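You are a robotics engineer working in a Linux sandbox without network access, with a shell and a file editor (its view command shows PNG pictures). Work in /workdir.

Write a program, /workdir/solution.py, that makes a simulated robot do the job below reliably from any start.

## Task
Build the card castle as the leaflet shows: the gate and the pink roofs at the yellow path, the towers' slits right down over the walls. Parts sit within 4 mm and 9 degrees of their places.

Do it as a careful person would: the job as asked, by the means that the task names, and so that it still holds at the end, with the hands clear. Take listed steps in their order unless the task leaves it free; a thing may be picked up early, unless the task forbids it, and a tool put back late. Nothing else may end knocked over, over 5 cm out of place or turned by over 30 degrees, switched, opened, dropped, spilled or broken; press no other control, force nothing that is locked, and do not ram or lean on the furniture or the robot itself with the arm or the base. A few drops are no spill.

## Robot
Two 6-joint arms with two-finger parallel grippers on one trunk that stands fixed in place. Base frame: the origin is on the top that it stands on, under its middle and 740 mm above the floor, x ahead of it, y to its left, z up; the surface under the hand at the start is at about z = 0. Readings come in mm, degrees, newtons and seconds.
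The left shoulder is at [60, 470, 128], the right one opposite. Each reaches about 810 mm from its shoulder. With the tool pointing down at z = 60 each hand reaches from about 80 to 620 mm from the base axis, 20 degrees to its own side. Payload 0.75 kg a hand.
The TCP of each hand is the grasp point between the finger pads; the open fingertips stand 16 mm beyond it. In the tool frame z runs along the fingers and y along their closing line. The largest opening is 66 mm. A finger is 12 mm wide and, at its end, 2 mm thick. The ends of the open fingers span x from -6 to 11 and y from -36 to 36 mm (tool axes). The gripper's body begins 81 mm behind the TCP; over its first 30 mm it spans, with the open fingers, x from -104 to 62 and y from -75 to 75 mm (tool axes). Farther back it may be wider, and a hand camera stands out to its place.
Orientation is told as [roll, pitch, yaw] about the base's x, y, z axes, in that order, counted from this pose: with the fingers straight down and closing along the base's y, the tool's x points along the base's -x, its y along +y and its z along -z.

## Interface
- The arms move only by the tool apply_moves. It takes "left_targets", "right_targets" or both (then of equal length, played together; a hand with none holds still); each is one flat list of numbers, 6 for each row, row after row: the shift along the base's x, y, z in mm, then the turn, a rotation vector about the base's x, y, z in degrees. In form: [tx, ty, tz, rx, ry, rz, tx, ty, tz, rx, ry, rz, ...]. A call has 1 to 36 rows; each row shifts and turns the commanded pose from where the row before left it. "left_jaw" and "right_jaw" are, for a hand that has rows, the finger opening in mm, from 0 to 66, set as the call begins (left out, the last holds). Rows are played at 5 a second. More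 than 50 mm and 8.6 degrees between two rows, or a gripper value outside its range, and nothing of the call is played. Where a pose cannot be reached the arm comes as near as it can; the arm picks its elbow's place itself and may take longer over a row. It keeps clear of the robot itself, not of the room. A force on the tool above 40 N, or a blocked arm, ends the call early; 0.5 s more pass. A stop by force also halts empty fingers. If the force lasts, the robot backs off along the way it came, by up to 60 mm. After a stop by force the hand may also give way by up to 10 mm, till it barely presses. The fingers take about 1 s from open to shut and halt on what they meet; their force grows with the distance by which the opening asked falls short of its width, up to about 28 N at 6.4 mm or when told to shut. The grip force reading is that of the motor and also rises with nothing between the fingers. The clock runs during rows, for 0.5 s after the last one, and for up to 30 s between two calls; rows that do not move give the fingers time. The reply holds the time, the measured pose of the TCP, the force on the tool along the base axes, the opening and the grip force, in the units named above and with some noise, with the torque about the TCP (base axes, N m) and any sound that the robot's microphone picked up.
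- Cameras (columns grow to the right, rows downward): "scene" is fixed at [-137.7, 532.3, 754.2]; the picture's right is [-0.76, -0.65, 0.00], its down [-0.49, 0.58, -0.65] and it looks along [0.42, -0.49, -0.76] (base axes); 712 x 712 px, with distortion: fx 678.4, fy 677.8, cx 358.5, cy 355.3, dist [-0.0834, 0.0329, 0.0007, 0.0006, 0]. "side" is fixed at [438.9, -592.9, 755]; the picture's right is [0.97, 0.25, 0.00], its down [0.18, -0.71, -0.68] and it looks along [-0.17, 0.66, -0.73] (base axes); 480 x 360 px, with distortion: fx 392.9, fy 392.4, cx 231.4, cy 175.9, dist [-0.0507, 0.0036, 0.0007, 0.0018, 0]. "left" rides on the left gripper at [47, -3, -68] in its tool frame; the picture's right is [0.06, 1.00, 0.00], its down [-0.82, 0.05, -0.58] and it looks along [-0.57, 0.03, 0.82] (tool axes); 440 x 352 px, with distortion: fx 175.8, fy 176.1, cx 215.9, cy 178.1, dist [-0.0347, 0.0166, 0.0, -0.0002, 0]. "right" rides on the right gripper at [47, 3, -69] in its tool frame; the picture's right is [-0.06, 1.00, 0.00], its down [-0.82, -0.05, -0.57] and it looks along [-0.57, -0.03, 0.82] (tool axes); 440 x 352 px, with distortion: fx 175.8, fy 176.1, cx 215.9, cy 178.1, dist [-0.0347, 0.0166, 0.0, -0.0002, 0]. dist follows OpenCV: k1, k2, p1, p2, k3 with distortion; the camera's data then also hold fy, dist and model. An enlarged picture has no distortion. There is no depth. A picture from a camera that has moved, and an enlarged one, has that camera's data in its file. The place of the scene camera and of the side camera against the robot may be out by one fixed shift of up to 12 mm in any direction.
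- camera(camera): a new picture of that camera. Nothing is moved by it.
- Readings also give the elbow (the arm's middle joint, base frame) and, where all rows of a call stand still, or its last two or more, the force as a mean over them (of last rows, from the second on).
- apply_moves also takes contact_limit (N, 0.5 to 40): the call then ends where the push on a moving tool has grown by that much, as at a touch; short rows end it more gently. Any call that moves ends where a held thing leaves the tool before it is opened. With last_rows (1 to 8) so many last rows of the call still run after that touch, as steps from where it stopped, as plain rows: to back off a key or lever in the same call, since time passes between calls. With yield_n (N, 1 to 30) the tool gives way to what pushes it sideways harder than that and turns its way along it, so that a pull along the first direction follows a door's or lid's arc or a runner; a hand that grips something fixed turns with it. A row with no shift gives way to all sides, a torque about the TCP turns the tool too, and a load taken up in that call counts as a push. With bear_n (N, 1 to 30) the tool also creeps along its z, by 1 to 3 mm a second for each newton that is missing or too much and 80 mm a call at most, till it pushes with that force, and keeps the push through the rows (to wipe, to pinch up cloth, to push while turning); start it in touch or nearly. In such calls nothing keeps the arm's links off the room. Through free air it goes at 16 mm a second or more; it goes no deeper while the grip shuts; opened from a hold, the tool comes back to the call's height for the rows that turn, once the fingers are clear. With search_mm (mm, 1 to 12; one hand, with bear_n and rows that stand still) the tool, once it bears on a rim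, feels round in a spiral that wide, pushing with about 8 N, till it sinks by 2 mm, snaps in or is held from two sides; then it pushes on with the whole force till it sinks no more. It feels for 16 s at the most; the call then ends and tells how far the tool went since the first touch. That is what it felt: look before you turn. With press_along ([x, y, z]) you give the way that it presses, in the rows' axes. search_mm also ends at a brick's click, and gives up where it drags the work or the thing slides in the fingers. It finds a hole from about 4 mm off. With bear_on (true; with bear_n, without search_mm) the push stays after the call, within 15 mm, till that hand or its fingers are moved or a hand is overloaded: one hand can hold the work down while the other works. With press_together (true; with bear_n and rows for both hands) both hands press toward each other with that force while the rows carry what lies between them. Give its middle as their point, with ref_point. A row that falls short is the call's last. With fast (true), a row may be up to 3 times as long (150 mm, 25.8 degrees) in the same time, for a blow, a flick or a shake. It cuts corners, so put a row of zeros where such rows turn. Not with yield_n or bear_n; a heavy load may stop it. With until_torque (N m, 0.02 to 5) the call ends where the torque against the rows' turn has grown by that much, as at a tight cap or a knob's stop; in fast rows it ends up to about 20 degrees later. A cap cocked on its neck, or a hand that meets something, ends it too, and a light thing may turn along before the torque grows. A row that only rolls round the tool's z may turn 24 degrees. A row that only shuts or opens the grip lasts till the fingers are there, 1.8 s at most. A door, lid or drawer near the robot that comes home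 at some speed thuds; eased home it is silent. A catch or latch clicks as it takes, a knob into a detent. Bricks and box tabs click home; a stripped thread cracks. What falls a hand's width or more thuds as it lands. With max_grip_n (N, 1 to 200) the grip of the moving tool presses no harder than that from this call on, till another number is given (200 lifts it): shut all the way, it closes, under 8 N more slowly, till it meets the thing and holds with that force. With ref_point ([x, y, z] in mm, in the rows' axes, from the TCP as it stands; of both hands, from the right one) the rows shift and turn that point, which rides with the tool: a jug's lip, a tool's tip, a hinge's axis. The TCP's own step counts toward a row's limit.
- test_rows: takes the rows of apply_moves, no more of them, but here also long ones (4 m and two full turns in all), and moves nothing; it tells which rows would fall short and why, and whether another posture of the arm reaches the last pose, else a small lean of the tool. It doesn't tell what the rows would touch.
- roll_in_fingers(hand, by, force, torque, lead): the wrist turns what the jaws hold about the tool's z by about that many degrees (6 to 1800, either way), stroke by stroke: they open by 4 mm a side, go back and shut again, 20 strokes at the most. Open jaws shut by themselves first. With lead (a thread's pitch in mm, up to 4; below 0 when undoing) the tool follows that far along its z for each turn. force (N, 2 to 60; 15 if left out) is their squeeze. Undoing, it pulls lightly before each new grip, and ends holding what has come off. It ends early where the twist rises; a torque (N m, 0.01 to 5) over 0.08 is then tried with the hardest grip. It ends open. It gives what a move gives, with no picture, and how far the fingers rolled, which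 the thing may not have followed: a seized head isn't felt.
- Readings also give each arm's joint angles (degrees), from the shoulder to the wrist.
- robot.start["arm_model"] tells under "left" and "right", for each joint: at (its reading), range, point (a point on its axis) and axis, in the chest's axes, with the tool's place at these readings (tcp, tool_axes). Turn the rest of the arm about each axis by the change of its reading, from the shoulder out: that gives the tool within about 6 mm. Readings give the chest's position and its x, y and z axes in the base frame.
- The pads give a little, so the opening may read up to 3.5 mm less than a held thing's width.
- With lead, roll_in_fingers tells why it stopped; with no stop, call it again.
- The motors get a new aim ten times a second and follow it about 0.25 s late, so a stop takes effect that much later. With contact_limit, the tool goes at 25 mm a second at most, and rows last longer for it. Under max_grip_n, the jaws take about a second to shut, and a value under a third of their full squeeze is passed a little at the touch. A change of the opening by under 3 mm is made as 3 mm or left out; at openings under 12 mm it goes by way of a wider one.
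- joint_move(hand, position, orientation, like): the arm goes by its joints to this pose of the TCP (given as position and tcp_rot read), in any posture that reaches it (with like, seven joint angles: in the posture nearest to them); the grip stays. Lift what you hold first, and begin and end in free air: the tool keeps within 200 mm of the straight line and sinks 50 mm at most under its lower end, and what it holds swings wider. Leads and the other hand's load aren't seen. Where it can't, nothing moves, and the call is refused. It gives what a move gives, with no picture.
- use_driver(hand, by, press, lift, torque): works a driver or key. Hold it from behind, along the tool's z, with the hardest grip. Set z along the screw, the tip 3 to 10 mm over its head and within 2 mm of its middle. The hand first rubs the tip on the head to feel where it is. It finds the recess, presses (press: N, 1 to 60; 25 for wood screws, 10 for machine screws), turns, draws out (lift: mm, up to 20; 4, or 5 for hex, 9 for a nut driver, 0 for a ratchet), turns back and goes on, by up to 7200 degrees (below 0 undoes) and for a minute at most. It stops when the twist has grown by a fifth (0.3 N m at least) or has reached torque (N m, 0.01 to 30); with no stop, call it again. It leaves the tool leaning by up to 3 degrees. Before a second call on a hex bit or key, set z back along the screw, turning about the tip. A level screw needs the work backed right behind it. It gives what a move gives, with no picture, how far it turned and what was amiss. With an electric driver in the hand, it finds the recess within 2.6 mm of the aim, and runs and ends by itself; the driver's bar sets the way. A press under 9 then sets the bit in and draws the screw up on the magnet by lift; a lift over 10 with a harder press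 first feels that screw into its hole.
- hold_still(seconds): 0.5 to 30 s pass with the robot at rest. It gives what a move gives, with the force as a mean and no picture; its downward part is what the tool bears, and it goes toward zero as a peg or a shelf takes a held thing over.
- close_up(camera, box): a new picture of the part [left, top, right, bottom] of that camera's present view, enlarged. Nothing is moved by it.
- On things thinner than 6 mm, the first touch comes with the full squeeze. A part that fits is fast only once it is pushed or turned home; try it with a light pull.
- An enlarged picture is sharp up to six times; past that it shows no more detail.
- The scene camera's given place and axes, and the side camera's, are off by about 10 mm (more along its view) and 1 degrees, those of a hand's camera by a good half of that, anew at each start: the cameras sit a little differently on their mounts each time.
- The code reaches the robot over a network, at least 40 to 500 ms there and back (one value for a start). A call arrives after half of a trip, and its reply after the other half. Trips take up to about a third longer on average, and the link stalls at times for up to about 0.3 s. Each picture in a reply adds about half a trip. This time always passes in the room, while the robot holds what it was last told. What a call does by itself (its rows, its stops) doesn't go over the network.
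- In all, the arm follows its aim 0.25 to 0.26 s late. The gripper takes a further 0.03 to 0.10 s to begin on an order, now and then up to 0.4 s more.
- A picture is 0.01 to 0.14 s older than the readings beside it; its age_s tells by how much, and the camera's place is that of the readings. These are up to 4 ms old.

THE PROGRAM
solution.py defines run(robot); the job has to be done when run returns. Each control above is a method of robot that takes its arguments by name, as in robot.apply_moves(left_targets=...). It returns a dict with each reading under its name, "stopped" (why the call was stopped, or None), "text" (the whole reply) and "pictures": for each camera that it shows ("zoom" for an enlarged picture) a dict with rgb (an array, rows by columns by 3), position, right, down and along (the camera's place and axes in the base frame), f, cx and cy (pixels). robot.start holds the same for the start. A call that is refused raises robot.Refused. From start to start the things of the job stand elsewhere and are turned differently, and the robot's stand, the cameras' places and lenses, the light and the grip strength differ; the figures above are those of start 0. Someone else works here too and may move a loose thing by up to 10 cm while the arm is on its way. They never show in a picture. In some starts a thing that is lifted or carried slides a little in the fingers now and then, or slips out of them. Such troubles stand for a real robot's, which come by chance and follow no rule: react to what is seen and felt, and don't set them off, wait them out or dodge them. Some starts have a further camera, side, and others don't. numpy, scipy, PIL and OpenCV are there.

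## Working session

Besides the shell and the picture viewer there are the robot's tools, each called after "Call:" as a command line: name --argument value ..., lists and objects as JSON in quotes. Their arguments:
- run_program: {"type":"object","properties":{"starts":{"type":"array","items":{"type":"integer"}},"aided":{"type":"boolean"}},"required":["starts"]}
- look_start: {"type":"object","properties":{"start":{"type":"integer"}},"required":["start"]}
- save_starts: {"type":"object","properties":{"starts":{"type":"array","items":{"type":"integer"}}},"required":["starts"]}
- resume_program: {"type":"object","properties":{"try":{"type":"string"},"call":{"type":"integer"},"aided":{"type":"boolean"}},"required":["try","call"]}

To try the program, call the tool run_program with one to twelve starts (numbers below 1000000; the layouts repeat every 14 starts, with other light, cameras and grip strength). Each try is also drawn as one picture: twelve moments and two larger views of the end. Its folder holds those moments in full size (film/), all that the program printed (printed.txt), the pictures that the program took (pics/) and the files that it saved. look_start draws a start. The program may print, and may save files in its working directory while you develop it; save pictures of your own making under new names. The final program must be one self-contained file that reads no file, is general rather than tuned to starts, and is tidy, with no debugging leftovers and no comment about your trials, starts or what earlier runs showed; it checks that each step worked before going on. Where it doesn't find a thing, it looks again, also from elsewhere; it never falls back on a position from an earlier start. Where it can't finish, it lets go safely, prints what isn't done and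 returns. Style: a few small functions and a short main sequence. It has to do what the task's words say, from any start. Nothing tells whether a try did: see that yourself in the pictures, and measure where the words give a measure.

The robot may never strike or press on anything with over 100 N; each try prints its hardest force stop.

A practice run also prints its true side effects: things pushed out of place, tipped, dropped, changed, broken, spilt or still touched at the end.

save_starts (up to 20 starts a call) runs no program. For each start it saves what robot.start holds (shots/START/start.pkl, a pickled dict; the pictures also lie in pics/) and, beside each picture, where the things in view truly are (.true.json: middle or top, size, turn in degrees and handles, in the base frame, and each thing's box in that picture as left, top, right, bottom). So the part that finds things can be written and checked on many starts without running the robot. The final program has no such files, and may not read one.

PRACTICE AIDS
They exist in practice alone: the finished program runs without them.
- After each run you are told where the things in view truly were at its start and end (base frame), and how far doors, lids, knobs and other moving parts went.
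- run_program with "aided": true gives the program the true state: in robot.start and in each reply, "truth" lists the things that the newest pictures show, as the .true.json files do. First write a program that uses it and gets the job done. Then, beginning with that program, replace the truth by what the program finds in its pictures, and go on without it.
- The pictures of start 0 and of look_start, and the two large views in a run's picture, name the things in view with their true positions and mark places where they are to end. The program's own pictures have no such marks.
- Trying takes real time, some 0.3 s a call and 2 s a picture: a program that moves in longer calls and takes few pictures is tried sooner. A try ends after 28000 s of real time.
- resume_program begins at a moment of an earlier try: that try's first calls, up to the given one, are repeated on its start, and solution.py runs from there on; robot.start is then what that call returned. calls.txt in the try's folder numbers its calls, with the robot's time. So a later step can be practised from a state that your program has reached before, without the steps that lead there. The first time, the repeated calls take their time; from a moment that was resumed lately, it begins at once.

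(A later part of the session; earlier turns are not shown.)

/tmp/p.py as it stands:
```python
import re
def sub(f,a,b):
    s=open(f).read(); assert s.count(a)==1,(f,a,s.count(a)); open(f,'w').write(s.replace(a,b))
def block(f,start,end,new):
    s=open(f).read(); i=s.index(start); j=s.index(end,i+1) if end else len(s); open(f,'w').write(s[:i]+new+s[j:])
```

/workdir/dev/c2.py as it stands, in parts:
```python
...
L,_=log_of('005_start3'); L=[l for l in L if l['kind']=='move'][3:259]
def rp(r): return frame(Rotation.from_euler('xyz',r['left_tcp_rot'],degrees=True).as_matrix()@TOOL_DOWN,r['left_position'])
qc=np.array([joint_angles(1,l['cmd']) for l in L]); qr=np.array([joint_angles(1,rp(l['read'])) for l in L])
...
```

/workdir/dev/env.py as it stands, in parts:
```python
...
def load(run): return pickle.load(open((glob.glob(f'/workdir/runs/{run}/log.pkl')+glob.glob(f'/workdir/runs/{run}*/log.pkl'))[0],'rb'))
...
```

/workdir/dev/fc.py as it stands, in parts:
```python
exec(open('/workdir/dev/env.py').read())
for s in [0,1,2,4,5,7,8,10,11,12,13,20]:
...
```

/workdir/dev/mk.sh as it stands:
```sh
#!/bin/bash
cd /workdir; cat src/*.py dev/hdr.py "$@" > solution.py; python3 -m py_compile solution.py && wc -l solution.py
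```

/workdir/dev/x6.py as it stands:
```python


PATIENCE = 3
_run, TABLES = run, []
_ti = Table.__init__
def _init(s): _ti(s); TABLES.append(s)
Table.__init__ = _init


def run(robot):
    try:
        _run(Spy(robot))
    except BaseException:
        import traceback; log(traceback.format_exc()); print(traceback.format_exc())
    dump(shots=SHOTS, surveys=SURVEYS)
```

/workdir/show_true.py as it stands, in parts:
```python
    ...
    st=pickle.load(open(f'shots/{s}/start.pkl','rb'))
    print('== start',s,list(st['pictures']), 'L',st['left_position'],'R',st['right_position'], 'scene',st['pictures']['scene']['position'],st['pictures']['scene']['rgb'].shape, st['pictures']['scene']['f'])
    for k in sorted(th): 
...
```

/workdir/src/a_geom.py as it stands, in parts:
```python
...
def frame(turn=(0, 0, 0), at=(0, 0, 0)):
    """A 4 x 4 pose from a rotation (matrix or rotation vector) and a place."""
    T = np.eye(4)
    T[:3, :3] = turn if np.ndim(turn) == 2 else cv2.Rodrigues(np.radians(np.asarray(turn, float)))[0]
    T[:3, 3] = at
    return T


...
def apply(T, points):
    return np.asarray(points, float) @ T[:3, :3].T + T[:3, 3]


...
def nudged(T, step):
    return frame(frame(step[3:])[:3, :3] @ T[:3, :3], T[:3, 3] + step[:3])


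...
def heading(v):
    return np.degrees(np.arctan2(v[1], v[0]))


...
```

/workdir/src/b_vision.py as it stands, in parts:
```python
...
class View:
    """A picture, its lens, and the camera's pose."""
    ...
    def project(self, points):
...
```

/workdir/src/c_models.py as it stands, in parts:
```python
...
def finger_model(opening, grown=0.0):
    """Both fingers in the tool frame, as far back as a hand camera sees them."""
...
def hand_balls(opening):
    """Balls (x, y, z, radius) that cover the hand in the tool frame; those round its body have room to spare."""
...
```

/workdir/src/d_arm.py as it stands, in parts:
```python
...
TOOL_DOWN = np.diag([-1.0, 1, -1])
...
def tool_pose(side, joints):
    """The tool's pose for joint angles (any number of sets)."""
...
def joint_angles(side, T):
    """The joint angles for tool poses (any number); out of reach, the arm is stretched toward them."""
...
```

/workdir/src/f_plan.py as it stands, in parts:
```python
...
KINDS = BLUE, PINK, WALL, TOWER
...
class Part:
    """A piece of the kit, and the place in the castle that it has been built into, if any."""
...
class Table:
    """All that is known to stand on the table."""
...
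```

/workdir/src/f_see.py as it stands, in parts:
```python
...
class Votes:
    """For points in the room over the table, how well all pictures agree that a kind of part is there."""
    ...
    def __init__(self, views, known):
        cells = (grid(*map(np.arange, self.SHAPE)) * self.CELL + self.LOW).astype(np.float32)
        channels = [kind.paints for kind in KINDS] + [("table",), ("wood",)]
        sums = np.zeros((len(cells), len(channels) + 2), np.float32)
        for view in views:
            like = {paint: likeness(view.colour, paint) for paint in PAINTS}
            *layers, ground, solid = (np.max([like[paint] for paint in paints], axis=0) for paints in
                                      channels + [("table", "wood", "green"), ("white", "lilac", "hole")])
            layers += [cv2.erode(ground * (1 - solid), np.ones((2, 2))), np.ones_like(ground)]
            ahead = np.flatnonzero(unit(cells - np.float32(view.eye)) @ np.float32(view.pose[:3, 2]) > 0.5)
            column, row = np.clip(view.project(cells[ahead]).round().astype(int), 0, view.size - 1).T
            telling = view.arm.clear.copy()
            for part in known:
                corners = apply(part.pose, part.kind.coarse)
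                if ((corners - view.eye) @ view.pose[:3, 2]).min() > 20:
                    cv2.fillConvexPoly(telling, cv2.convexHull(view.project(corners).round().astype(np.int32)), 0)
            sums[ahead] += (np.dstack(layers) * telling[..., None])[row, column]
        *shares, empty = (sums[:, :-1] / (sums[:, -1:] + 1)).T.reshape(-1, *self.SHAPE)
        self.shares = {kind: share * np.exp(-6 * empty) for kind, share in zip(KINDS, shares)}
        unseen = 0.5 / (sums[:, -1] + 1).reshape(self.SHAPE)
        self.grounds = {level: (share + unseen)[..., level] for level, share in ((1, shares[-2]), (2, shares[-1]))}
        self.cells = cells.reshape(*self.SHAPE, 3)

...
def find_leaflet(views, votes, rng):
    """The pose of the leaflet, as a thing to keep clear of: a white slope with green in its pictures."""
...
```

View /tmp/a.png

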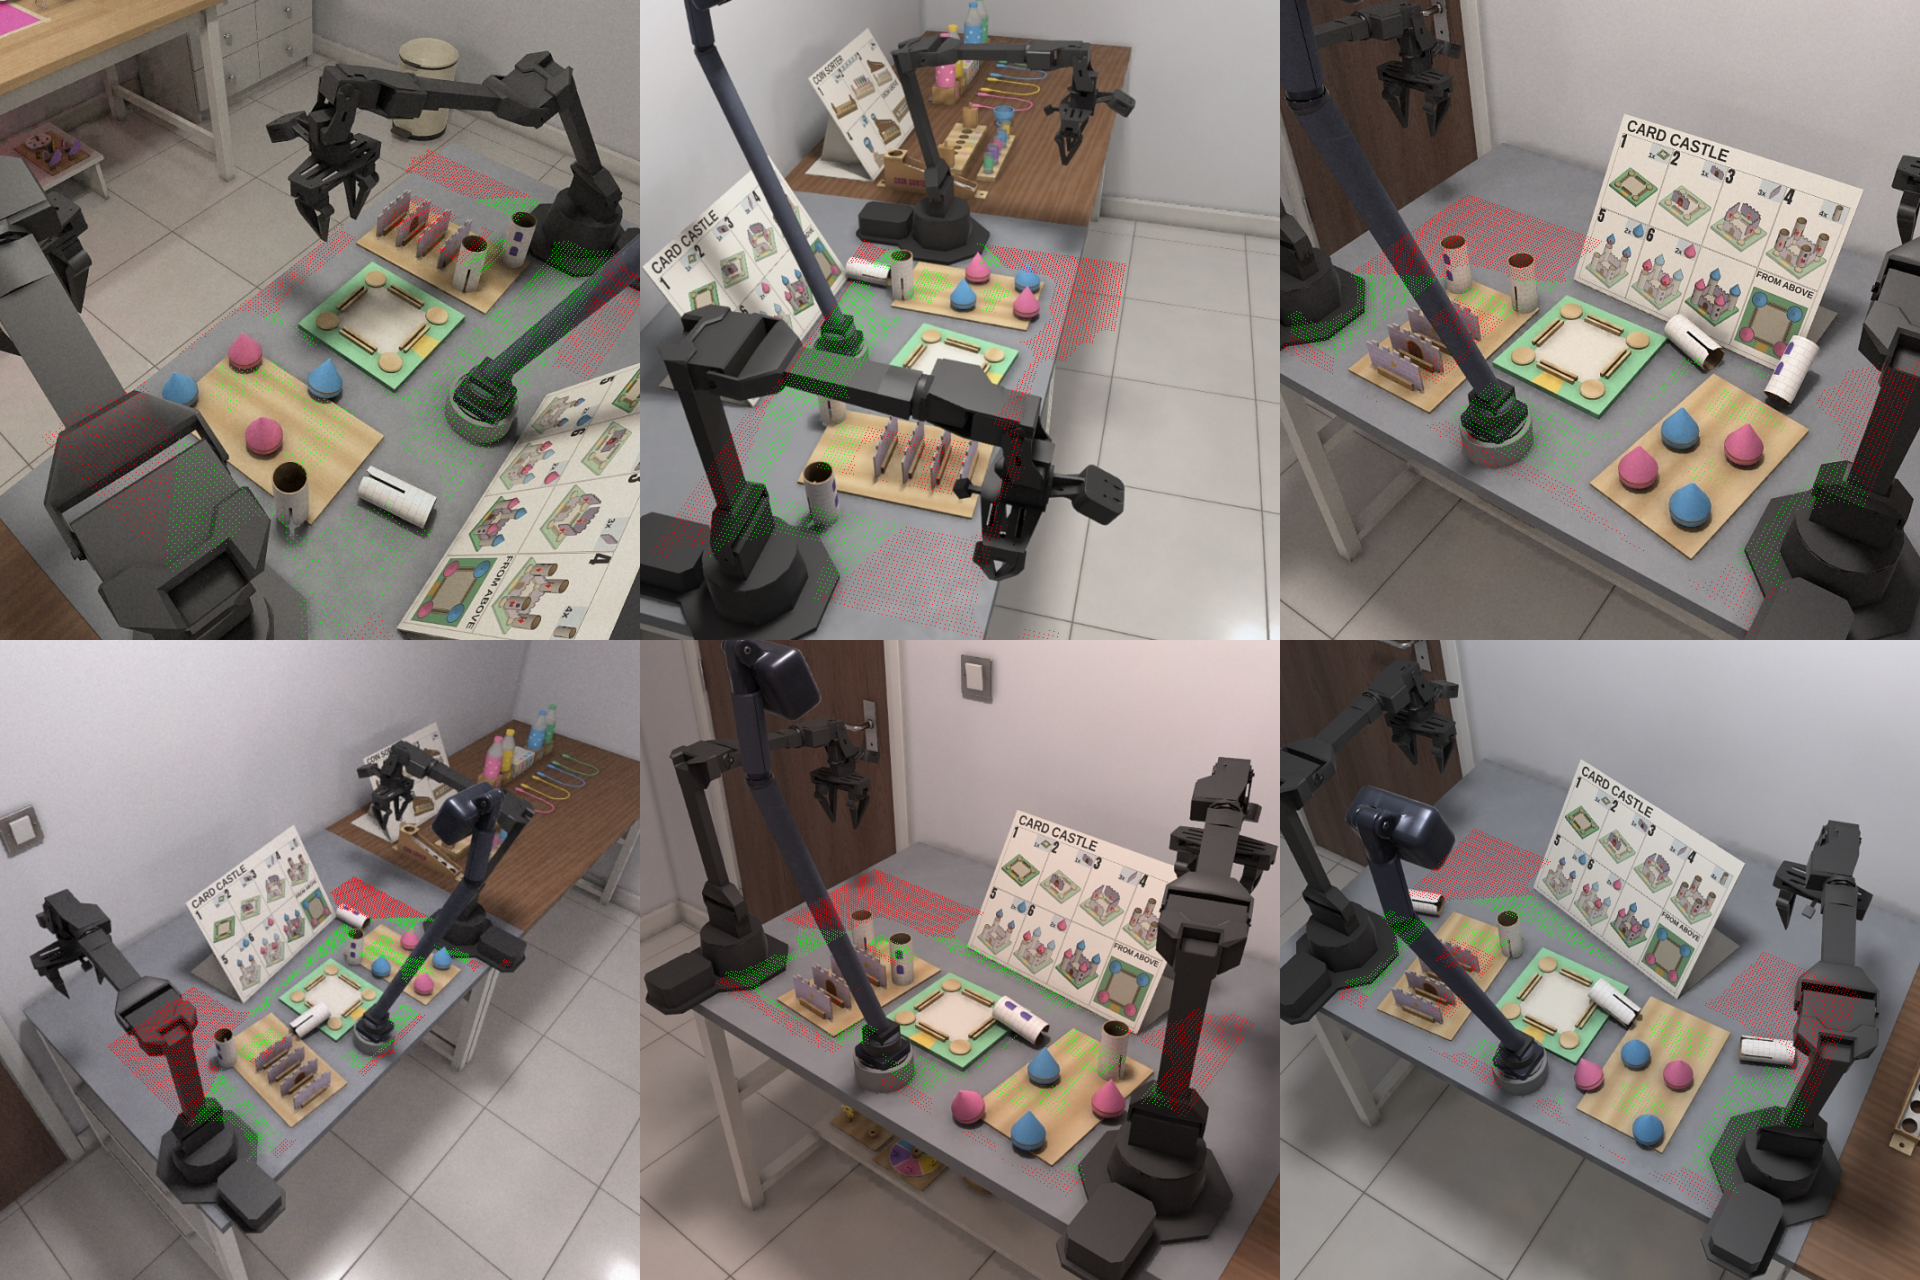

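Call:
run_program --starts '[0,7,2,13]' --aided true

```text
start 0: the program ran to its end; ended at 236 s after 124 calls; force stops 0; side effects: none; picture: runs/020_start0/film.png
truly, at the start (base frame, mm): castle base middle [216.0, -49.0, 10.0], turned -91.0 degrees; gate wall middle [305.0, -262.0, 38.0], turned 91.0 degrees; slit tower middle [125.0, -329.0, 54.0], turned -120.0 degrees; pink tower roof middle [331.0, 156.0, 39.0], turned -110.0 degrees; castle wall middle [260.0, -262.0, 38.0], turned 91.0 degrees; slit tower middle [158.0, -217.0, 54.0], turned 116.0 degrees; pink tower roof middle [207.0, 243.0, 39.0], turned -67.0 degrees; castle wall middle [215.0, -263.0, 38.0], turned 91.0 degrees; slit tower middle [10.0, 195.0, 22.0], turned -78.0 degrees; blue tower roof middle [353.0, 271.0, 39.0], turned -75.0 degrees; castle wall middle [350.0, -261.0, 38.0], turned 91.0 degrees; slit tower middle [107.0, 293.0, 54.0], turned 130.0 degrees; blue tower roof middle [202.0, 112.0, 36.0], turned -134.0 degrees; tower board middle [219.0, 214.0, 3.0], turned 92.0 degrees; wall board middle [235.0, -263.0, 10.0], turned 91.0 degrees
truly, at the end (base frame, mm): castle base middle [216.0, -49.0, 10.0], turned -91.0 degrees; gate wall middle [305.0, -262.0, 38.0], turned 91.0 degrees; slit tower middle [125.0, -329.0, 54.0], turned -120.0 degrees; pink tower roof middle [331.0, 156.0, 39.0], turned -110.0 degrees; castle wall middle [260.0, -262.0, 38.0], turned 91.0 degrees; slit tower middle [158.0, -217.0, 54.0], turned 116.0 degrees; pink tower roof middle [207.0, 243.0, 39.0], turned -67.0 degrees; castle wall middle [215.0, -263.0, 38.0], turned 91.0 degrees; slit tower middle [10.0, 195.0, 22.0], turned -78.0 degrees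; blue tower roof middle [353.0, 271.0, 39.0], turned -75.0 degrees; castle wall middle [350.0, -261.0, 38.0], turned 91.0 degrees; slit tower middle [107.0, 293.0, 54.0], turned 130.0 degrees; blue tower roof middle [202.0, 112.0, 36.0], turned -134.0 degrees; tower board middle [219.0, 214.0, 3.0], turned 92.0 degrees; castle leaflet middle [-171.0, 109.0, 133.0], turned 93.0 degrees; wall board middle [235.0, -263.0, 10.0], turned 91.0 degrees
Traceback (most recent call last):
  File "solution.py", line 1701, in run
    _run(Spy(robot))
    ~~~~^^^^^^^^^^^^
  File "solution.py", line 1615, in run
    take_stock(table, arms, get_bearings(table, arms) if table.base is None else look_again(table, arms))
    ~~~~~~~~~~^^^^^^^^^^^^^^^^^^^^^^^^^^^^^^^^^^^^^^^^^^^^^^^^^^^^^^^^^^^^^^^^^^^^^^^^^^^^^^^^^^^^^^^^^^^
  File "solution.py", line 1602, in take_stock
    table.spots = resting_spots(table, Votes(views, table.parts))
                                       ~~~~~^^^^^^^^^^^^^^^^^^^^
  File "solution.py", line 1002, in __init__
    sums[ahead] += (np.dstack(layers) * telling[..., None])[row, column]
                    ~~~~~~~~~~~~~~~~~~^~~~~~~~~~~~~~~~~~~~
ValueError: operands could not be broadcast together with shapes (351,440,8) (352,440,1)

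start 7: the program ran to its end; ended at 229 s after 124 calls; force stops 0; side effects: none; picture: runs/020_start7/film.png
truly, at the start (base frame, mm): castle base middle [192.0, 28.0, 10.0], turned 79.0 degrees; gate wall middle [245.0, -200.0, 38.0], turned 90.0 degrees; slit tower middle [101.0, -330.0, 48.0], turned 141.0 degrees; pink tower roof middle [299.0, 231.0, 39.0], turned -49.0 degrees; castle wall middle [200.0, -200.0, 38.0], turned 90.0 degrees; slit tower middle [37.0, -135.0, 54.0], turned -165.0 degrees; pink tower roof middle [178.0, 326.0, 39.0], turned 26.0 degrees; castle wall middle [155.0, -200.0, 38.0], turned 90.0 degrees; slit tower middle [43.0, 233.0, 54.0], turned -164.0 degrees; blue tower roof middle [284.0, 319.0, 39.0], turned 40.0 degrees; castle wall middle [290.0, -200.0, 38.0], turned 90.0 degrees; slit tower middle [-42.0, 274.0, 22.0], turned -97.0 degrees; blue tower roof middle [171.0, 227.0, 39.0], turned -92.0 degrees; tower board middle [173.0, 270.0, 3.0], turned 88.0 degrees; wall board middle [175.0, -200.0, 10.0], turned 90.0 degrees
truly, at the end (base frame, mm): castle base middle [192.0, 28.0, 10.0], turned 79.0 degrees; gate wall middle [245.0, -200.0, 38.0], turned 90.0 degrees; slit tower middle [101.0, -330.0, 48.0], turned 141.0 degrees; pink tower roof middle [299.0, 231.0, 39.0], turned -49.0 degrees; castle wall middle [200.0, -200.0, 38.0], turned 90.0 degrees; slit tower middle [37.0, -135.0, 54.0], turned -165.0 degrees; pink tower roof middle [178.0, 326.0, 39.0], turned 26.0 degrees; castle wall middle [155.0, -200.0, 38.0], turned 90.0 degrees; slit tower middle [43.0, 233.0, 54.0], turned -164.0 degrees; blue tower roof middle [284.0, 319.0, 39.0], turned 40.0 degrees; castle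 wall middle [290.0, -200.0, 38.0], turned 90.0 degrees; slit tower middle [-42.0, 274.0, 22.0], turned -97.0 degrees; blue tower roof middle [171.0, 227.0, 39.0], turned -92.0 degrees; tower board middle [173.0, 270.0, 3.0], turned 88.0 degrees; castle leaflet middle [-195.0, 66.0, 133.0], turned 88.0 degrees; wall board middle [175.0, -200.0, 10.0], turned 90.0 degrees
Traceback (most recent call last):
  File "solution.py", line 1701, in run
    _run(Spy(robot))
    ~~~~^^^^^^^^^^^^
  File "solution.py", line 1615, in run
    take_stock(table, arms, get_bearings(table, arms) if table.base is None else look_again(table, arms))
    ~~~~~~~~~~^^^^^^^^^^^^^^^^^^^^^^^^^^^^^^^^^^^^^^^^^^^^^^^^^^^^^^^^^^^^^^^^^^^^^^^^^^^^^^^^^^^^^^^^^^^
  File "solution.py", line 1602, in take_stock
    table.spots = resting_spots(table, Votes(views, table.parts))
                                       ~~~~~^^^^^^^^^^^^^^^^^^^^
  File "solution.py", line 1002, in __init__
    sums[ahead] += (np.dstack(layers) * telling[..., None])[row, column]
                    ~~~~~~~~~~~~~~~~~~^~~~~~~~~~~~~~~~~~~~
ValueError: operands could not be broadcast together with shapes (351,440,8) (352,440,1)

start 2: the program ran to its end; ended at 249 s after 127 calls; force stops 0; side effects: none; picture: runs/020_start2/film.png
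truly, at the start (base frame, mm): castle base middle [160.0, -30.0, 10.0], turned -90.0 degrees; gate wall middle [40.0, 216.0, 38.0], turned -95.0 degrees; slit tower middle [211.0, 283.0, 54.0], turned -130.0 degrees; pink tower roof middle [7.0, -214.0, 39.0], turned 101.0 degrees; castle wall middle [85.0, 212.0, 38.0], turned -95.0 degrees; slit tower middle [138.0, 78.0, 33.0], turned -8.0 degrees; pink tower roof middle [135.0, -324.0, 39.0], turned 130.0 degrees; castle wall middle [130.0, 208.0, 38.0], turned -95.0 degrees; slit tower middle [211.0, -174.0, 54.0], turned -111.0 degrees; blue tower roof middle [25.0, -323.0, 39.0], turned 20.0 degrees; castle wall middle [-4.0, 220.0, 38.0], turned -95.0 degrees; slit tower middle [318.0, -292.0, 22.0], turned -86.0 degrees; blue tower roof middle [129.0, -187.0, 39.0], turned -76.0 degrees; coin chute middle [330.0, -695.0, 46.0], turned 180.0 degrees; tower board middle [110.0, -258.0, 3.0], turned -89.0 degrees; castle leaflet middle [438.0, -56.0, 133.0], turned -83.0 degrees
truly, at the end (base frame, mm): castle base middle [160.0, -30.0, 10.0], turned -90.0 degrees; gate wall middle [40.0, 216.0, 38.0], turned -95.0 degrees; slit tower middle [211.0, 283.0, 54.0], turned -130.0 degrees; pink tower roof middle [7.0, -214.0, 39.0], turned 101.0 degrees; castle wall middle [85.0, 212.0, 38.0], turned -95.0 degrees; slit tower middle [138.0, 78.0, 33.0], turned -8.0 degrees; pink tower roof middle [135.0, -324.0, 39.0], turned 130.0 degrees; castle wall middle [130.0, 208.0, 38.0], turned -95.0 degrees; slit tower middle [211.0, -174.0, 54.0], turned -111.0 degrees; blue tower roof middle [25.0, -323.0, 39.0], turned 20.0 degrees; castle wall middle [-4.0, 220.0, 38.0], turned -95.0 degrees; slit tower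 middle [318.0, -292.0, 22.0], turned -86.0 degrees; blue tower roof middle [129.0, -187.0, 39.0], turned -76.0 degrees; wall board middle [110.0, 210.0, 10.0], turned -95.0 degrees; castle leaflet middle [446.0, -59.0, 133.0], turned -81.0 degrees; tower board middle [110.0, -258.0, 3.0], turned -89.0 degrees
Traceback (most recent call last):
  File "solution.py", line 1701, in run
    _run(Spy(robot))
    ~~~~^^^^^^^^^^^^
  File "solution.py", line 1615, in run
    take_stock(table, arms, get_bearings(table, arms) if table.base is None else look_again(table, arms))
    ~~~~~~~~~~^^^^^^^^^^^^^^^^^^^^^^^^^^^^^^^^^^^^^^^^^^^^^^^^^^^^^^^^^^^^^^^^^^^^^^^^^^^^^^^^^^^^^^^^^^^
  File "solution.py", line 1602, in take_stock
    table.spots = resting_spots(table, Votes(views, table.parts))
                                       ~~~~~^^^^^^^^^^^^^^^^^^^^
  File "solution.py", line 1002, in __init__
    sums[ahead] += (np.dstack(layers) * telling[..., None])[row, column]
                    ~~~~~~~~~~~~~~~~~~^~~~~~~~~~~~~~~~~~~~
ValueError: operands could not be broadcast together with shapes (351,440,8) (352,440,1)

start 13: the program ran to its end; ended at 229 s after 118 calls; force stops 0; side effects: none; picture: runs/020_start13/film.png
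truly, at the start (base frame, mm): castle base middle [184.0, -36.0, 10.0], turned -91.0 degrees; gate wall middle [56.0, 208.0, 38.0], turned -92.0 degrees; slit tower middle [219.0, 276.0, 54.0], turned 19.0 degrees; pink tower roof middle [22.0, -195.0, 39.0], turned -159.0 degrees; castle wall middle [101.0, 206.0, 38.0], turned -92.0 degrees; slit tower middle [360.0, 99.0, 22.0], turned 29.0 degrees; pink tower roof middle [134.0, -275.0, 39.0], turned 173.0 degrees; castle wall middle [146.0, 204.0, 38.0], turned -92.0 degrees; slit tower middle [212.0, -214.0, 54.0], turned -17.0 degrees; blue tower roof middle [3.0, -309.0, 39.0], turned -45.0 degrees; castle wall middle [11.0, 210.0, 38.0], turned -92.0 degrees; slit tower middle [255.0, -325.0, 54.0], turned 166.0 degrees; blue tower roof middle [134.0, -193.0, 39.0], turned -53.0 degrees; coin chute middle [330.0, -695.0, 46.0], turned 180.0 degrees; tower board middle [135.0, -256.0, 3.0], turned -88.0 degrees; castle leaflet middle [509.0, -66.0, 133.0], turned -84.0 degrees
truly, at the end (base frame, mm): castle base middle [184.0, -36.0, 10.0], turned -91.0 degrees; gate wall middle [56.0, 208.0, 38.0], turned -92.0 degrees; slit tower middle [219.0, 276.0, 54.0], turned 19.0 degrees; pink tower roof middle [22.0, -195.0, 39.0], turned -159.0 degrees; castle wall middle [101.0, 206.0, 38.0], turned -92.0 degrees; slit tower middle [360.0, 99.0, 22.0], turned 29.0 degrees; pink tower roof middle [134.0, -275.0, 39.0], turned 173.0 degrees; castle wall middle [146.0, 204.0, 38.0], turned -92.0 degrees; slit tower middle [212.0, -214.0, 54.0], turned -17.0 degrees; blue tower roof middle [3.0, -309.0, 39.0], turned -45.0 degrees; castle wall middle [11.0, 210.0, 38.0], turned -92.0 degrees; slit tower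 middle [255.0, -325.0, 54.0], turned 166.0 degrees; blue tower roof middle [134.0, -193.0, 39.0], turned -53.0 degrees; castle leaflet middle [509.0, -66.0, 133.0], turned -84.0 degrees; wall board middle [126.0, 205.0, 10.0], turned -92.0 degrees; tower board middle [135.0, -256.0, 3.0], turned -88.0 degrees
Traceback (most recent call last):
  File "solution.py", line 1701, in run
    _run(Spy(robot))
    ~~~~^^^^^^^^^^^^
  File "solution.py", line 1615, in run
    take_stock(table, arms, get_bearings(table, arms) if table.base is None else look_again(table, arms))
    ~~~~~~~~~~^^^^^^^^^^^^^^^^^^^^^^^^^^^^^^^^^^^^^^^^^^^^^^^^^^^^^^^^^^^^^^^^^^^^^^^^^^^^^^^^^^^^^^^^^^^
  File "solution.py", line 1602, in take_stock
    table.spots = resting_spots(table, Votes(views, table.parts))
                                       ~~~~~^^^^^^^^^^^^^^^^^^^^
  File "solution.py", line 1002, in __init__
    sums[ahead] += (np.dstack(layers) * telling[..., None])[row, column]
                    ~~~~~~~~~~~~~~~~~~^~~~~~~~~~~~~~~~~~~~
ValueError: operands could not be broadcast together with shapes (351,440,8) (352,440,1)
```

```bash
cd /workdir; cat > /tmp/e.py <<'E'
exec(open('/tmp/p.py').read())
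sub('src/f_see.py',"""        for view in views:
            like = {""","""        for view in (view for view in views if not view.close):
            like = {""")
E
python3 /tmp/e.py; dev/mk.sh dev/x6.py; cat dev/env.py | head -30; cat > /tmp/v.py <<'E'
exec(open('/workdir/dev/env.py').read())
d=load(sys.argv[1]); last=None
for k,(n,kw,r) in enumerate(d['rec']):
    for t in r.get('truth') or []:
        if 'leaflet' in t['name'] and (last is None or np.abs(np.subtract(t['centre'],last)).max()>0.5):
            last=t['centre']; print(k,n,t['centre'],t['yaw'])
    if 'left_position' in r and k<int(sys.argv[2]): print('   ',k,n,r['left_position'],r['left_tcp_rot'],r['right_position'],r['right_tcp_rot'])
E
python3 /tmp/v.py 020_start2 0; cut -c1-150 runs/020_start2/log.txt | head -50
```

```text
1704 solution.py
import sys,glob,pickle,time
sys.path.insert(0,'/workdir/dev')
for f in sorted(glob.glob('/workdir/src/*.py')): exec(compile(open(f).read(),f,'exec'))
import plot as PL
np.set_printoptions(suppress=True,precision=2,linewidth=190)
def log(*a): print(*[round(float(x),2) if isinstance(x,(float,np.floating)) else x for x in a])
def note(*a,**k): pass
def load(run): return pickle.load(open((glob.glob(f'/workdir/runs/{run}/log.pkl')+glob.glob(f'/workdir/runs/{run}*/log.pkl'))[0],'rb'))
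class Replay:
    class Refused(Exception): pass
    def __init__(s,d,start): s.rec,s.k,s.start=d['rec'],0,start
    def __getattr__(s,name):
        def call(**kw):
            n,_,r=s.rec[s.k]; s.k+=1; assert n==name,(n,name,s.k); return r
        return call
def draw(view,rgb,items,scale=2,others=(),col=(255,0,0),im=None):
    if im is None: im=cv2.resize(rgb,None,fx=scale,fy=scale,interpolation=cv2.INTER_CUBIC)
    for solids,pose in items:
        P,out,i,o=outline(view,solids,pose,others)
        if len(P):
            for u in (view.project(apply(pose,P))+.5)*scale-.5: cv2.circle(im,(int(round(u[0]*16)),int(round(u[1]*16))),12,col,-1,cv2.LINE_AA,4)
    return im
0 joint_move [438.0, -56.0, 133.0] -83.0
116 apply_moves [446.0, -59.0, 133.0] -81.0
    5 fingers left [-2.68 -1.06  0.3   0.04  0.04  0.3 ] 0.99 149
   37 fingers right [-2.76  1.66  8.16 -0.01 -0.15 -0.2 ] 0.99 157
   74 calibration 38 30 [-1.3  0.1  0.2  5.4 -0.9  4.3 -0.6  0.1  0.2  0.1 -0.   0.1 -0.6 -0.7 -0.4  2.4 -1.1 -4.2  0.4 -0.1 -0.3 -0.1  0.1 -0.1 -0.5 
   74 survey 0
   91   found blue roof [ 133. -185.   41.] 2 0 0.76 319
   92   found blue roof [  30. -321.   40.] 1 0 0.85 207
   94   found pink roof [ 140. -322.   41.] 1 0 0.98 231
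   95   found pink roof [  11. -212.   39.] 1 0 0.87 260
   96   found wall [134. 211.  43.] 1 0 0.54 257
   97   not wall [182. 207.  43.] 1 0 0.01 3
   98   found wall [ 89. 214.  42.] 1 0 0.65 318
   99   found wall [ 43. 218.  37.] 2 0 0.72 363
   99   found wall [ -3. 223.  38.] 6 0 0.71 314
  100 slits 16.88 15.49 8 1
  100   found tower [215. 286.  51.] 0 0 0.81 257
  102 slits 66.59 13.05 51 1
  102   found tower [ 216. -172.   55.] 0 0 0.81 436
  103   not tower [149. 111.  40.] 6 0 0.18 110
  104   not tower [139.  61.  48.] 7 0 0.12 59
  105 slits 29.53 20.39 13 1
  106   not tower [ 299. -293.   41.] 10 0 0.3 73
  107   not tower [ 349. -289.   56.] 3 0 0.23 84
  108   not tower [365. -50.  56.] 7 0 0.19 82
  109 slits 138.32 29.12 14 -1
  109   found tower [ 323. -290.   26.] 89 0 0.98 508
  110 slits 120.16 76.08 11 -1
  111   found tower [142.  79.  34.] 75 0 0.77 459
  124 study wall [134. 211.  38.] [ 0.72 -0.44 -5.33 -0.78 -0.55  0.47] 0.78 #0 #1 #2
  128 slits 62.15 12.99 67 1
  128 study tower [215. 287.  52.] [  0.18  -0.18   1.18   0.33  -1.05 -92.  ] 0.93 #3 #4 #5
  135 slits 41.77 3.72 0 1
  135 study tower [ 217. -170.   56.] [ 1.13  1.37  1.03  0.11 -1.1   0.39] 0.9 #6 #7 #8
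  142 slits 69.73 12.1 1 1
  142 study tower [ 324. -290.   27.] [ 0.22  0.65  1.14  0.53  0.06 -0.47] 0.92 #9 #10 #11
  150 base [-0.57  1.12  0.09 -0.14 -0.08 -0.01] 0.78 122 #12
  150 base [ 2.37  1.15  1.95 -0.46 -0.06  0.29] 0.82 506 #13
  150 base [-1.13  0.53  1.98 -0.65 -0.65 -0.04] 0.92 144 #14
  151 slits 62.44 42.59 89 1
  151 study tower [142.  80.  33.] [ 0.06  0.72 -1.06  0.87  1.64 -0.48] 0.69 #15 #16 #17
  151 doors [(0.009180426597595215), (0.03861260414123535), (0.7229152917861938), (0.04115104675292969)]
  162 Traceback (most recent call last):
  File "solution.py", line 1701, in run
    _run(Spy(robot))
    ~~~~^^^^^^^^^^^^
  File "solution.py", line 1615, in run
    take_stock(table, arms, get_bearings(table, arms) if table.base is None else look_again(table, arms))
    ~~~~~~~~~~^^^^^^^^^^^^^^^^^^^^^^^^^^^^^^^^^^^^^^^^^^^^^^^^^^^^^^^^^^^^^^^^^^^^^^^^^^^^^^^^^^^^^^^^^^^
  File "solution.py", line 1602, in take_stock
    table.spots = resting_spots(table, Votes(views, table.parts))
                                       ~~~~~^^^^^^^^^^^^^^^^^^^^
```

```bash
cd /workdir; cat > /tmp/v.py <<'E'
exec(open('/workdir/dev/env.py').read())
d=load('020_start2')
for k,(n,kw,r) in enumerate(d['rec']):
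    if 95<k<120: print(k,n,r.get('right_position'),r.get('right_tcp_rot'),r.get('right_joint angles'),[ (t['centre'],t['yaw'],t.get('size')) for t in r.get('truth') or [] if 'leaflet' in t['name']])
s=d['surveys'][0]; print(s['leaflet'])
E
python3 /tmp/v.py | cut -c1-220; python3 - <<'E'
from PIL import Image
im=Image.open('/workdir/runs/020_start2/film.png'); print(im.size)
E
ls runs/020_start2/film
```

```text
96 close_up None None None [([438.0, -56.0, 133.0], -83.0, [420.0, 193.0, 265.0])]
97 apply_moves [351.3, -285.5, 259.8] [5.4, -27.9, 119.6] [17.7, 2.2, 0.0, 85.8, 26.5, 102.6, -99.9] [([438.0, -56.0, 133.0], -83.0, [420.0, 193.0, 265.0])]
98 close_up None None None [([438.0, -56.0, 133.0], -83.0, [420.0, 193.0, 265.0])]
99 apply_moves [351.2, -285.2, 260.0] [5.4, -27.9, 119.7] [17.7, 2.3, 0.0, 85.8, 26.5, 102.6, -99.9] [([438.0, -56.0, 133.0], -83.0, [420.0, 193.0, 265.0])]
100 close_up None None None [([438.0, -56.0, 133.0], -83.0, [420.0, 193.0, 265.0])]
101 apply_moves [351.2, -285.1, 260.0] [5.4, -27.9, 119.7] [17.8, 2.3, 0.0, 85.7, 26.5, 102.6, -99.9] [([438.0, -56.0, 133.0], -83.0, [420.0, 193.0, 265.0])]
102 close_up None None None [([438.0, -56.0, 133.0], -83.0, [420.0, 193.0, 265.0])]
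103 apply_moves [351.3, -285.1, 260.0] [5.4, -27.9, 119.7] [17.8, 2.3, 0.0, 85.7, 26.5, 102.6, -99.9] [([438.0, -56.0, 133.0], -83.0, [420.0, 193.0, 265.0])]
104 apply_moves [175.8, -247.7, 176.5] [0.2, -38.8, 57.4] [67.0, -44.8, 0.0, 144.5, -8.6, 42.3, 13.9] [([438.0, -56.0, 133.0], -83.0, [420.0, 193.0, 265.0])]
105 close_up None None None [([438.0, -56.0, 133.0], -83.0, [420.0, 193.0, 265.0])]
106 apply_moves [295.3, -201.4, 167.5] [8.0, -39.6, 158.3] [34.4, 17.9, 0.0, 86.6, 27.5, 105.1, -126.7] [([438.0, -56.0, 133.0], -83.0, [420.0, 193.0, 265.0])]
107 close_up None None None [([438.0, -56.0, 133.0], -83.0, [420.0, 193.0, 265.0])]
108 apply_moves [347.7, -285.6, 259.3] [5.6, -28.0, 120.0] [17.9, 1.8, 0.0, 86.5, 26.5, 102.6, -100.1] [([438.0, -56.0, 133.0], -83.0, [420.0, 193.0, 265.0])]
109 apply_moves [348.0, -285.7, 260.3] [5.4, -27.9, 120.0] [17.9, 1.8, 0.0, 86.3, 26.5, 102.6, -100.1] [([438.0, -56.0, 133.0], -83.0, [420.0, 193.0, 265.0])]
110 close_up None None None [([438.0, -56.0, 133.0], -83.0, [420.0, 193.0, 265.0])]
111 apply_moves [348.2, -285.5, 260.8] [5.2, -27.8, 120.1] [17.9, 1.7, 0.0, 86.2, 26.4, 102.6, -100.0] [([438.0, -56.0, 133.0], -83.0, [420.0, 193.0, 265.0])]
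112 apply_moves [243.6, -313.9, 152.8] [1.0, -41.2, 11.5] [66.3, -40.0, 0.0, 148.1, -41.7, 52.6, 74.8] [([438.0, -56.0, 133.0], -83.0, [420.0, 193.0, 265.0])]
113 close_up None None None [([438.0, -56.0, 133.0], -83.0, [420.0, 193.0, 265.0])]
114 apply_moves [377.2, -355.5, 139.8] [7.3, -39.5, 129.0] [4.5, 15.5, 0.0, 95.7, 26.9, 98.9, -130.2] [([438.0, -56.0, 133.0], -83.0, [420.0, 193.0, 265.0])]
115 close_up None None None [([438.0, -56.0, 133.0], -83.0, [420.0, 193.0, 265.0])]
116 apply_moves [330.1, -224.3, 180.1] [-18.7, -36.7, -67.9] [52.5, 23.8, 0.0, 75.2, -21.2, 115.9, 123.3] [([446.0, -59.0, 133.0], -81.0, [420.0, 193.0, 265.0])]
117 apply_moves [324.0, -207.9, 146.7] [5.0, -43.0, -95.7] [56.9, 26.3, 0.0, 78.8, -24.6, 110.7, 149.3] [([446.0, -59.0, 133.0], -81.0, [420.0, 193.0, 265.0])]
118 close_up None None None [([446.0, -59.0, 133.0], -81.0, [420.0, 193.0, 265.0])]
119 apply_moves [347.9, -285.4, 260.1] [5.4, -27.8, 119.6] [17.9, 1.6, 0.0, 86.5, 26.4, 102.4, -99.7] [([446.0, -59.0, 133.0], -81.0, [420.0, 193.0, 265.0])]
None
(1280, 1000)
00_0s.png
01_11s.png
02_29s.png
03_42s.png
04_65s.png
05_80s.png
06_100s.png
07_113s.png
08_163s.png
09_184s.png
10_227s.png
11_249s.png
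```

```bash
cd /workdir; cat >> dev/env.py <<'E'
def sview(s,arm=None):
    v=View(s['pic'],s['pose'],s['cast']); v.hand=[(finger_model(s['opening'],.8),s['hand'])]; v.close=False; v.arm=arm; return v
class FArm: pass
def restore(d,k):
    s=d['surveys'][k]; A={}
    for side,c in s['clear'].items():
        A[side]=FArm(); A[side].clear=c; A[side].side=side; A[side].offsets,A[side].mount,A[side].cast=s['calib'][side]; A[side].opening=66
    tb=Table(); tb.base,tb.leaflet,tb.spots=s['base'],s['leaflet'],s['spots']
    for n,p,g,pl,su in s['parts']:
        q=Part({k.name:k for k in KINDS}[n],p); q.gate,q.place,q.suspect=g,pl,su; tb.parts.append(q)
    return tb,[sview(v,A[v['side']]) for v in s['views']],A,s['truth']
def read_pose(r,h): return frame(Rotation.from_euler('xyz',r[h+'_tcp_rot'],degrees=True).as_matrix()@TOOL_DOWN,r[h+'_position'])
E
cat > /tmp/v.py <<'E'
exec(open('/workdir/dev/env.py').read())
d=load('020_start2'); tb,V,A,T=restore(d,0); vo=Votes(V,[]); L=find_leaflet(V,vo,tb.rng); print(L, apply(L,[96,0,133]), heading(L[:,1]))
ob=cKDTree(apply(L,Table.LEAFLET_CLOUD)); b=hand_balls(66)
P=read_pose(d['rec'][114][2],'right')
for k in (116,117):
  for row in np.reshape(d['rec'][k][1]['right_targets'],(-1,6)):
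    P=nudged(P,row); q=joint_angles(-1,P); Q=tool_pose(-1,q+A[-1].offsets); c=apply(Q,b[:,:3]); r=ob.query(c)[0]-b[:,3]; print(k,Q[:3,3].round(),q.round(),r.min().round(),b[r.argmin()])
E
python3 /tmp/v.py | cut -c1-220
```

```text
[[  0.99  -0.13   0.   347.44]
 [  0.13   0.99  -0.01 -63.87]
 [ -0.     0.01   1.     2.12]
 [  0.     0.     0.     1.  ]] [442.8  -52.73 135.11] 97.23334520819942
116 [ 381. -351.  172.] [   4.   13.   94.   27.  102. -128.] 90.0 [ 14.21 -44.39 -22.     7.97]
116 [ 380. -351.  192.] [   4.   12.   91.   27.  105. -127.] 98.0 [ 14.21 -44.39 -22.     7.97]
116 [ 380. -351.  192.] [   4.   12.   91.   27.  105. -127.] 98.0 [ 14.21 -44.39 -22.     7.97]
116 [ 378. -347.  190.] [   6.   12.   91.   26.  105. -119.] 95.0 [ 14.21 -44.39 -22.     7.97]
116 [ 376. -344.  188.] [   7.   13.   91.   25.  106. -111.] 92.0 [  3.5  -44.39 -22.     7.97]
116 [ 374. -340.  186.] [   9.   13.   90.   23.  106. -104.] 87.0 [ -6. -60. -94.  23.]
116 [ 373. -337.  184.] [ 10.  13.  90.  22. 106. -96.] 82.0 [ -6. -60. -94.  23.]
116 [ 371. -333.  183.] [ 12.  14.  89.  20. 106. -89.] 79.0 [ -6. -60. -94.  23.]
116 [ 369. -330.  181.] [ 13.  14.  89.  19. 107. -81.] 76.0 [ -6. -60. -94.  23.]
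116 [ 367. -326.  180.] [ 14.  14.  88.  18. 107. -73.] 75.0 [ -6. -60. -94.  23.]
116 [ 366. -323.  178.] [ 16.  15.  88.  16. 107. -66.] 75.0 [ -6. -60. -94.  23.]
116 [ 364. -319.  177.] [ 17.  15.  87.  15. 107. -58.] 71.0 [ -85.   -8. -114.   28.]
116 [ 363. -316.  176.] [ 19.  15.  87.  13. 108. -51.] 61.0 [ -85.   -8. -114.   28.]
116 [ 361. -312.  175.] [ 20.  15.  87.  12. 108. -43.] 53.0 [ -85.   -8. -114.   28.]
116 [ 360. -309.  174.] [ 22.  16.  86.  10. 108. -35.] 45.0 [ -85.   -8. -114.   28.]
116 [ 359. -305.  173.] [ 23.  16.  86.   9. 108. -28.] 38.0 [ -85.   -8. -114.   28.]
116 [ 357. -302.  173.] [ 25.  16.  85.   8. 109. -20.] 32.0 [ -85.   -8. -114.   28.]
116 [ 356. -298.  172.] [ 26.  17.  85.   6. 109. -12.] 28.0 [ -85.   -8. -114.   28.]
116 [ 355. -294.  172.] [ 28.  17.  84.   5. 109.  -5.] 24.0 [ -85.   -8. -114.   28.]
116 [ 353. -291.  171.] [ 29.  17.  84.   3. 109.   3.] 22.0 [ -85.   -8. -114.   28.]
116 [ 352. -287.  171.] [ 30.  18.  83.   1. 110.  10.] 22.0 [ -85.   -8. -114.   28.]
116 [ 351. -283.  171.] [ 32.  18.  83.  -0. 110.  18.] 23.0 [ -85.   -8. -114.   28.]
116 [ 350. -279.  171.] [ 34.  18.  82.  -2. 110.  26.] 25.0 [ -85.    8. -114.   28.]
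116 [ 348. -275.  171.] [ 35.  18.  82.  -3. 110.  33.] 27.0 [ -85.    8. -114.   28.]
116 [ 347. -271.  171.] [ 37.  19.  82.  -5. 111.  41.] 30.0 [ -85.    8. -114.   28.]
116 [ 346. -267.  172.] [ 38.  19.  81.  -6. 111.  49.] 35.0 [ -85.    8. -114.   28.]
116 [ 344. -262.  172.] [ 40.  19.  81.  -8. 111.  56.] 42.0 [ -85.    8. -114.   28.]
116 [ 343. -258.  173.] [ 41.  20.  80.  -9. 112.  64.] 49.0 [ -85.    8. -114.   28.]
116 [ 341. -253.  174.] [ 43.  20.  80. -11. 112.  71.] 58.0 [ -85.    8. -114.   28.]
116 [ 340. -249.  174.] [ 44.  21.  79. -12. 112.  79.] 69.0 [ -85.    8. -114.   28.]
116 [ 338. -244.  175.] [ 46.  21.  79. -14. 113.  87.] 77.0 [ -6.  60. -94.  23.]
116 [ 336. -239.  176.] [ 47.  21.  78. -16. 113.  94.] 77.0 [ -6.  60. -94.  23.]
116 [ 335. -235.  178.] [ 49.  22.  78. -17. 114. 102.] 78.0 [ -6.  60. -94.  23.]
116 [ 333. -230.  179.] [ 50.  22.  77. -19. 114. 110.] 81.0 [ -6.  60. -94.  23.]
116 [ 331. -224.  180.] [ 52.  23.  77. -20. 115. 117.] 85.0 [ -6.  60. -94.  23.]
116 [ 328. -219.  182.] [ 53.  23.  76. -22. 115. 125.] 88.0 [ 14.  60. -94.  23.]
117 [ 326. -214.  183.] [ 55.  23.  75. -23. 115. 132.] 92.0 [ 14.  60. -94.  23.]
117 [ 324. -209.  185.] [ 56.  24.  75. -25. 116. 140.] 97.0 [ 14.  60. -94.  23.]
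117 [ 321. -203.  187.] [ 57.  24.  74. -26. 116. 148.] 102.0 [ 16.59  47.   -36.    10.63]
117 [ 321. -203.  187.] [ 57.  24.  74. -26. 116. 148.] 102.0 [ 16.59  47.   -36.    10.63]
117 [ 320. -203.  163.] [ 57.  25.  78. -25. 113. 149.] 89.0 [ 16.59  47.   -36.    10.63]
117 [ 320. -203.  143.] [ 57.  26.  80. -25. 110. 151.] 78.0 [ 16.59  47.   -36.    10.63]
```

View /workdir/runs/020_start2/film.png

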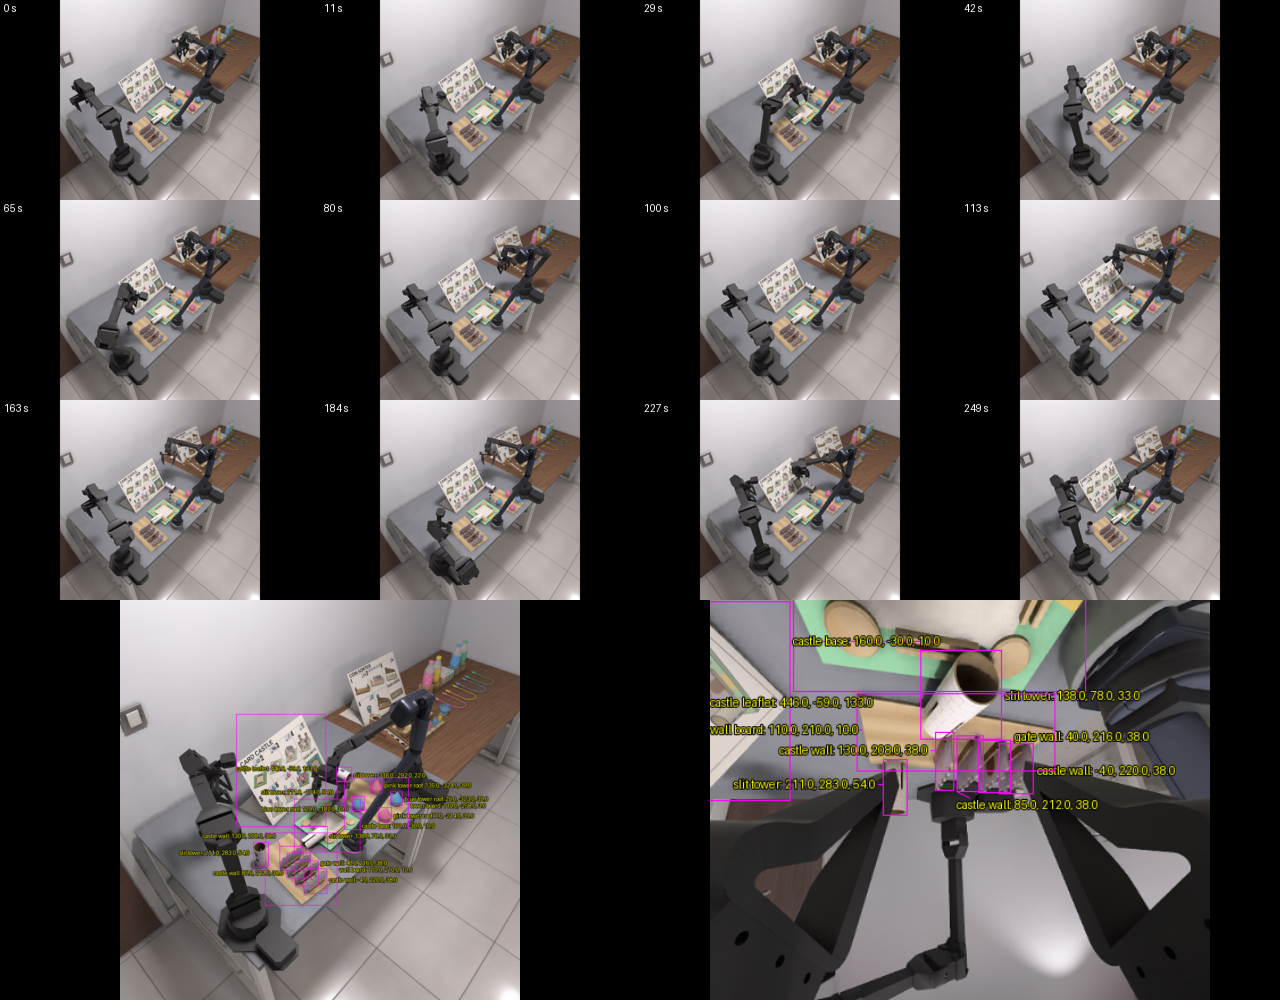

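```bash
cd /workdir; cat > /tmp/v.py <<'E'
exec(open('/workdir/dev/env.py').read())
from PIL import Image
ims=[]
for s,cam,h in ((7,'scene','right'),(7,'scene','left'),(0,'scene','right'),(0,'side','right'),(2,'scene','left'),(1,'side','right'),(10,'scene','right'),(3,'side','right')):
    st=pickle.load(open(f'/workdir/shots/{s}/start.pkl','rb'))
    if cam not in st['pictures']: cam='scene'
    p=st['pictures'][cam]; v=View(p); P=read_pose(st,h); b=hand_balls(66); c=apply(P,b[:,:3]); u=v.project(c); rad=b[:,3]*v.focal[0]/np.linalg.norm(c-v.eye,axis=1)
    m=v.project(apply(P,[-20,0,-110])); half=190*v.focal[0]/np.linalg.norm(P[:3,3]-v.eye); k=230/half
    M=np.array([[k,0,230-k*m[0]],[0,k,230-k*m[1]]]); im=cv2.warpAffine(np.clip(255*(p['rgb']/255.)**.6,0,255).astype(np.uint8),M,(460,460),flags=cv2.INTER_CUBIC)
    for (x,y),r in zip(u*k+M[:,2],rad*k): cv2.circle(im,(int(x),int(y)),int(r),(255,0,0),1)
    ims.append(im)
Image.fromarray(np.vstack([np.hstack(ims[:4]),np.hstack(ims[4:])])).save('/tmp/a.png')
E
python3 /tmp/v.py
```

```text
(no output)
```

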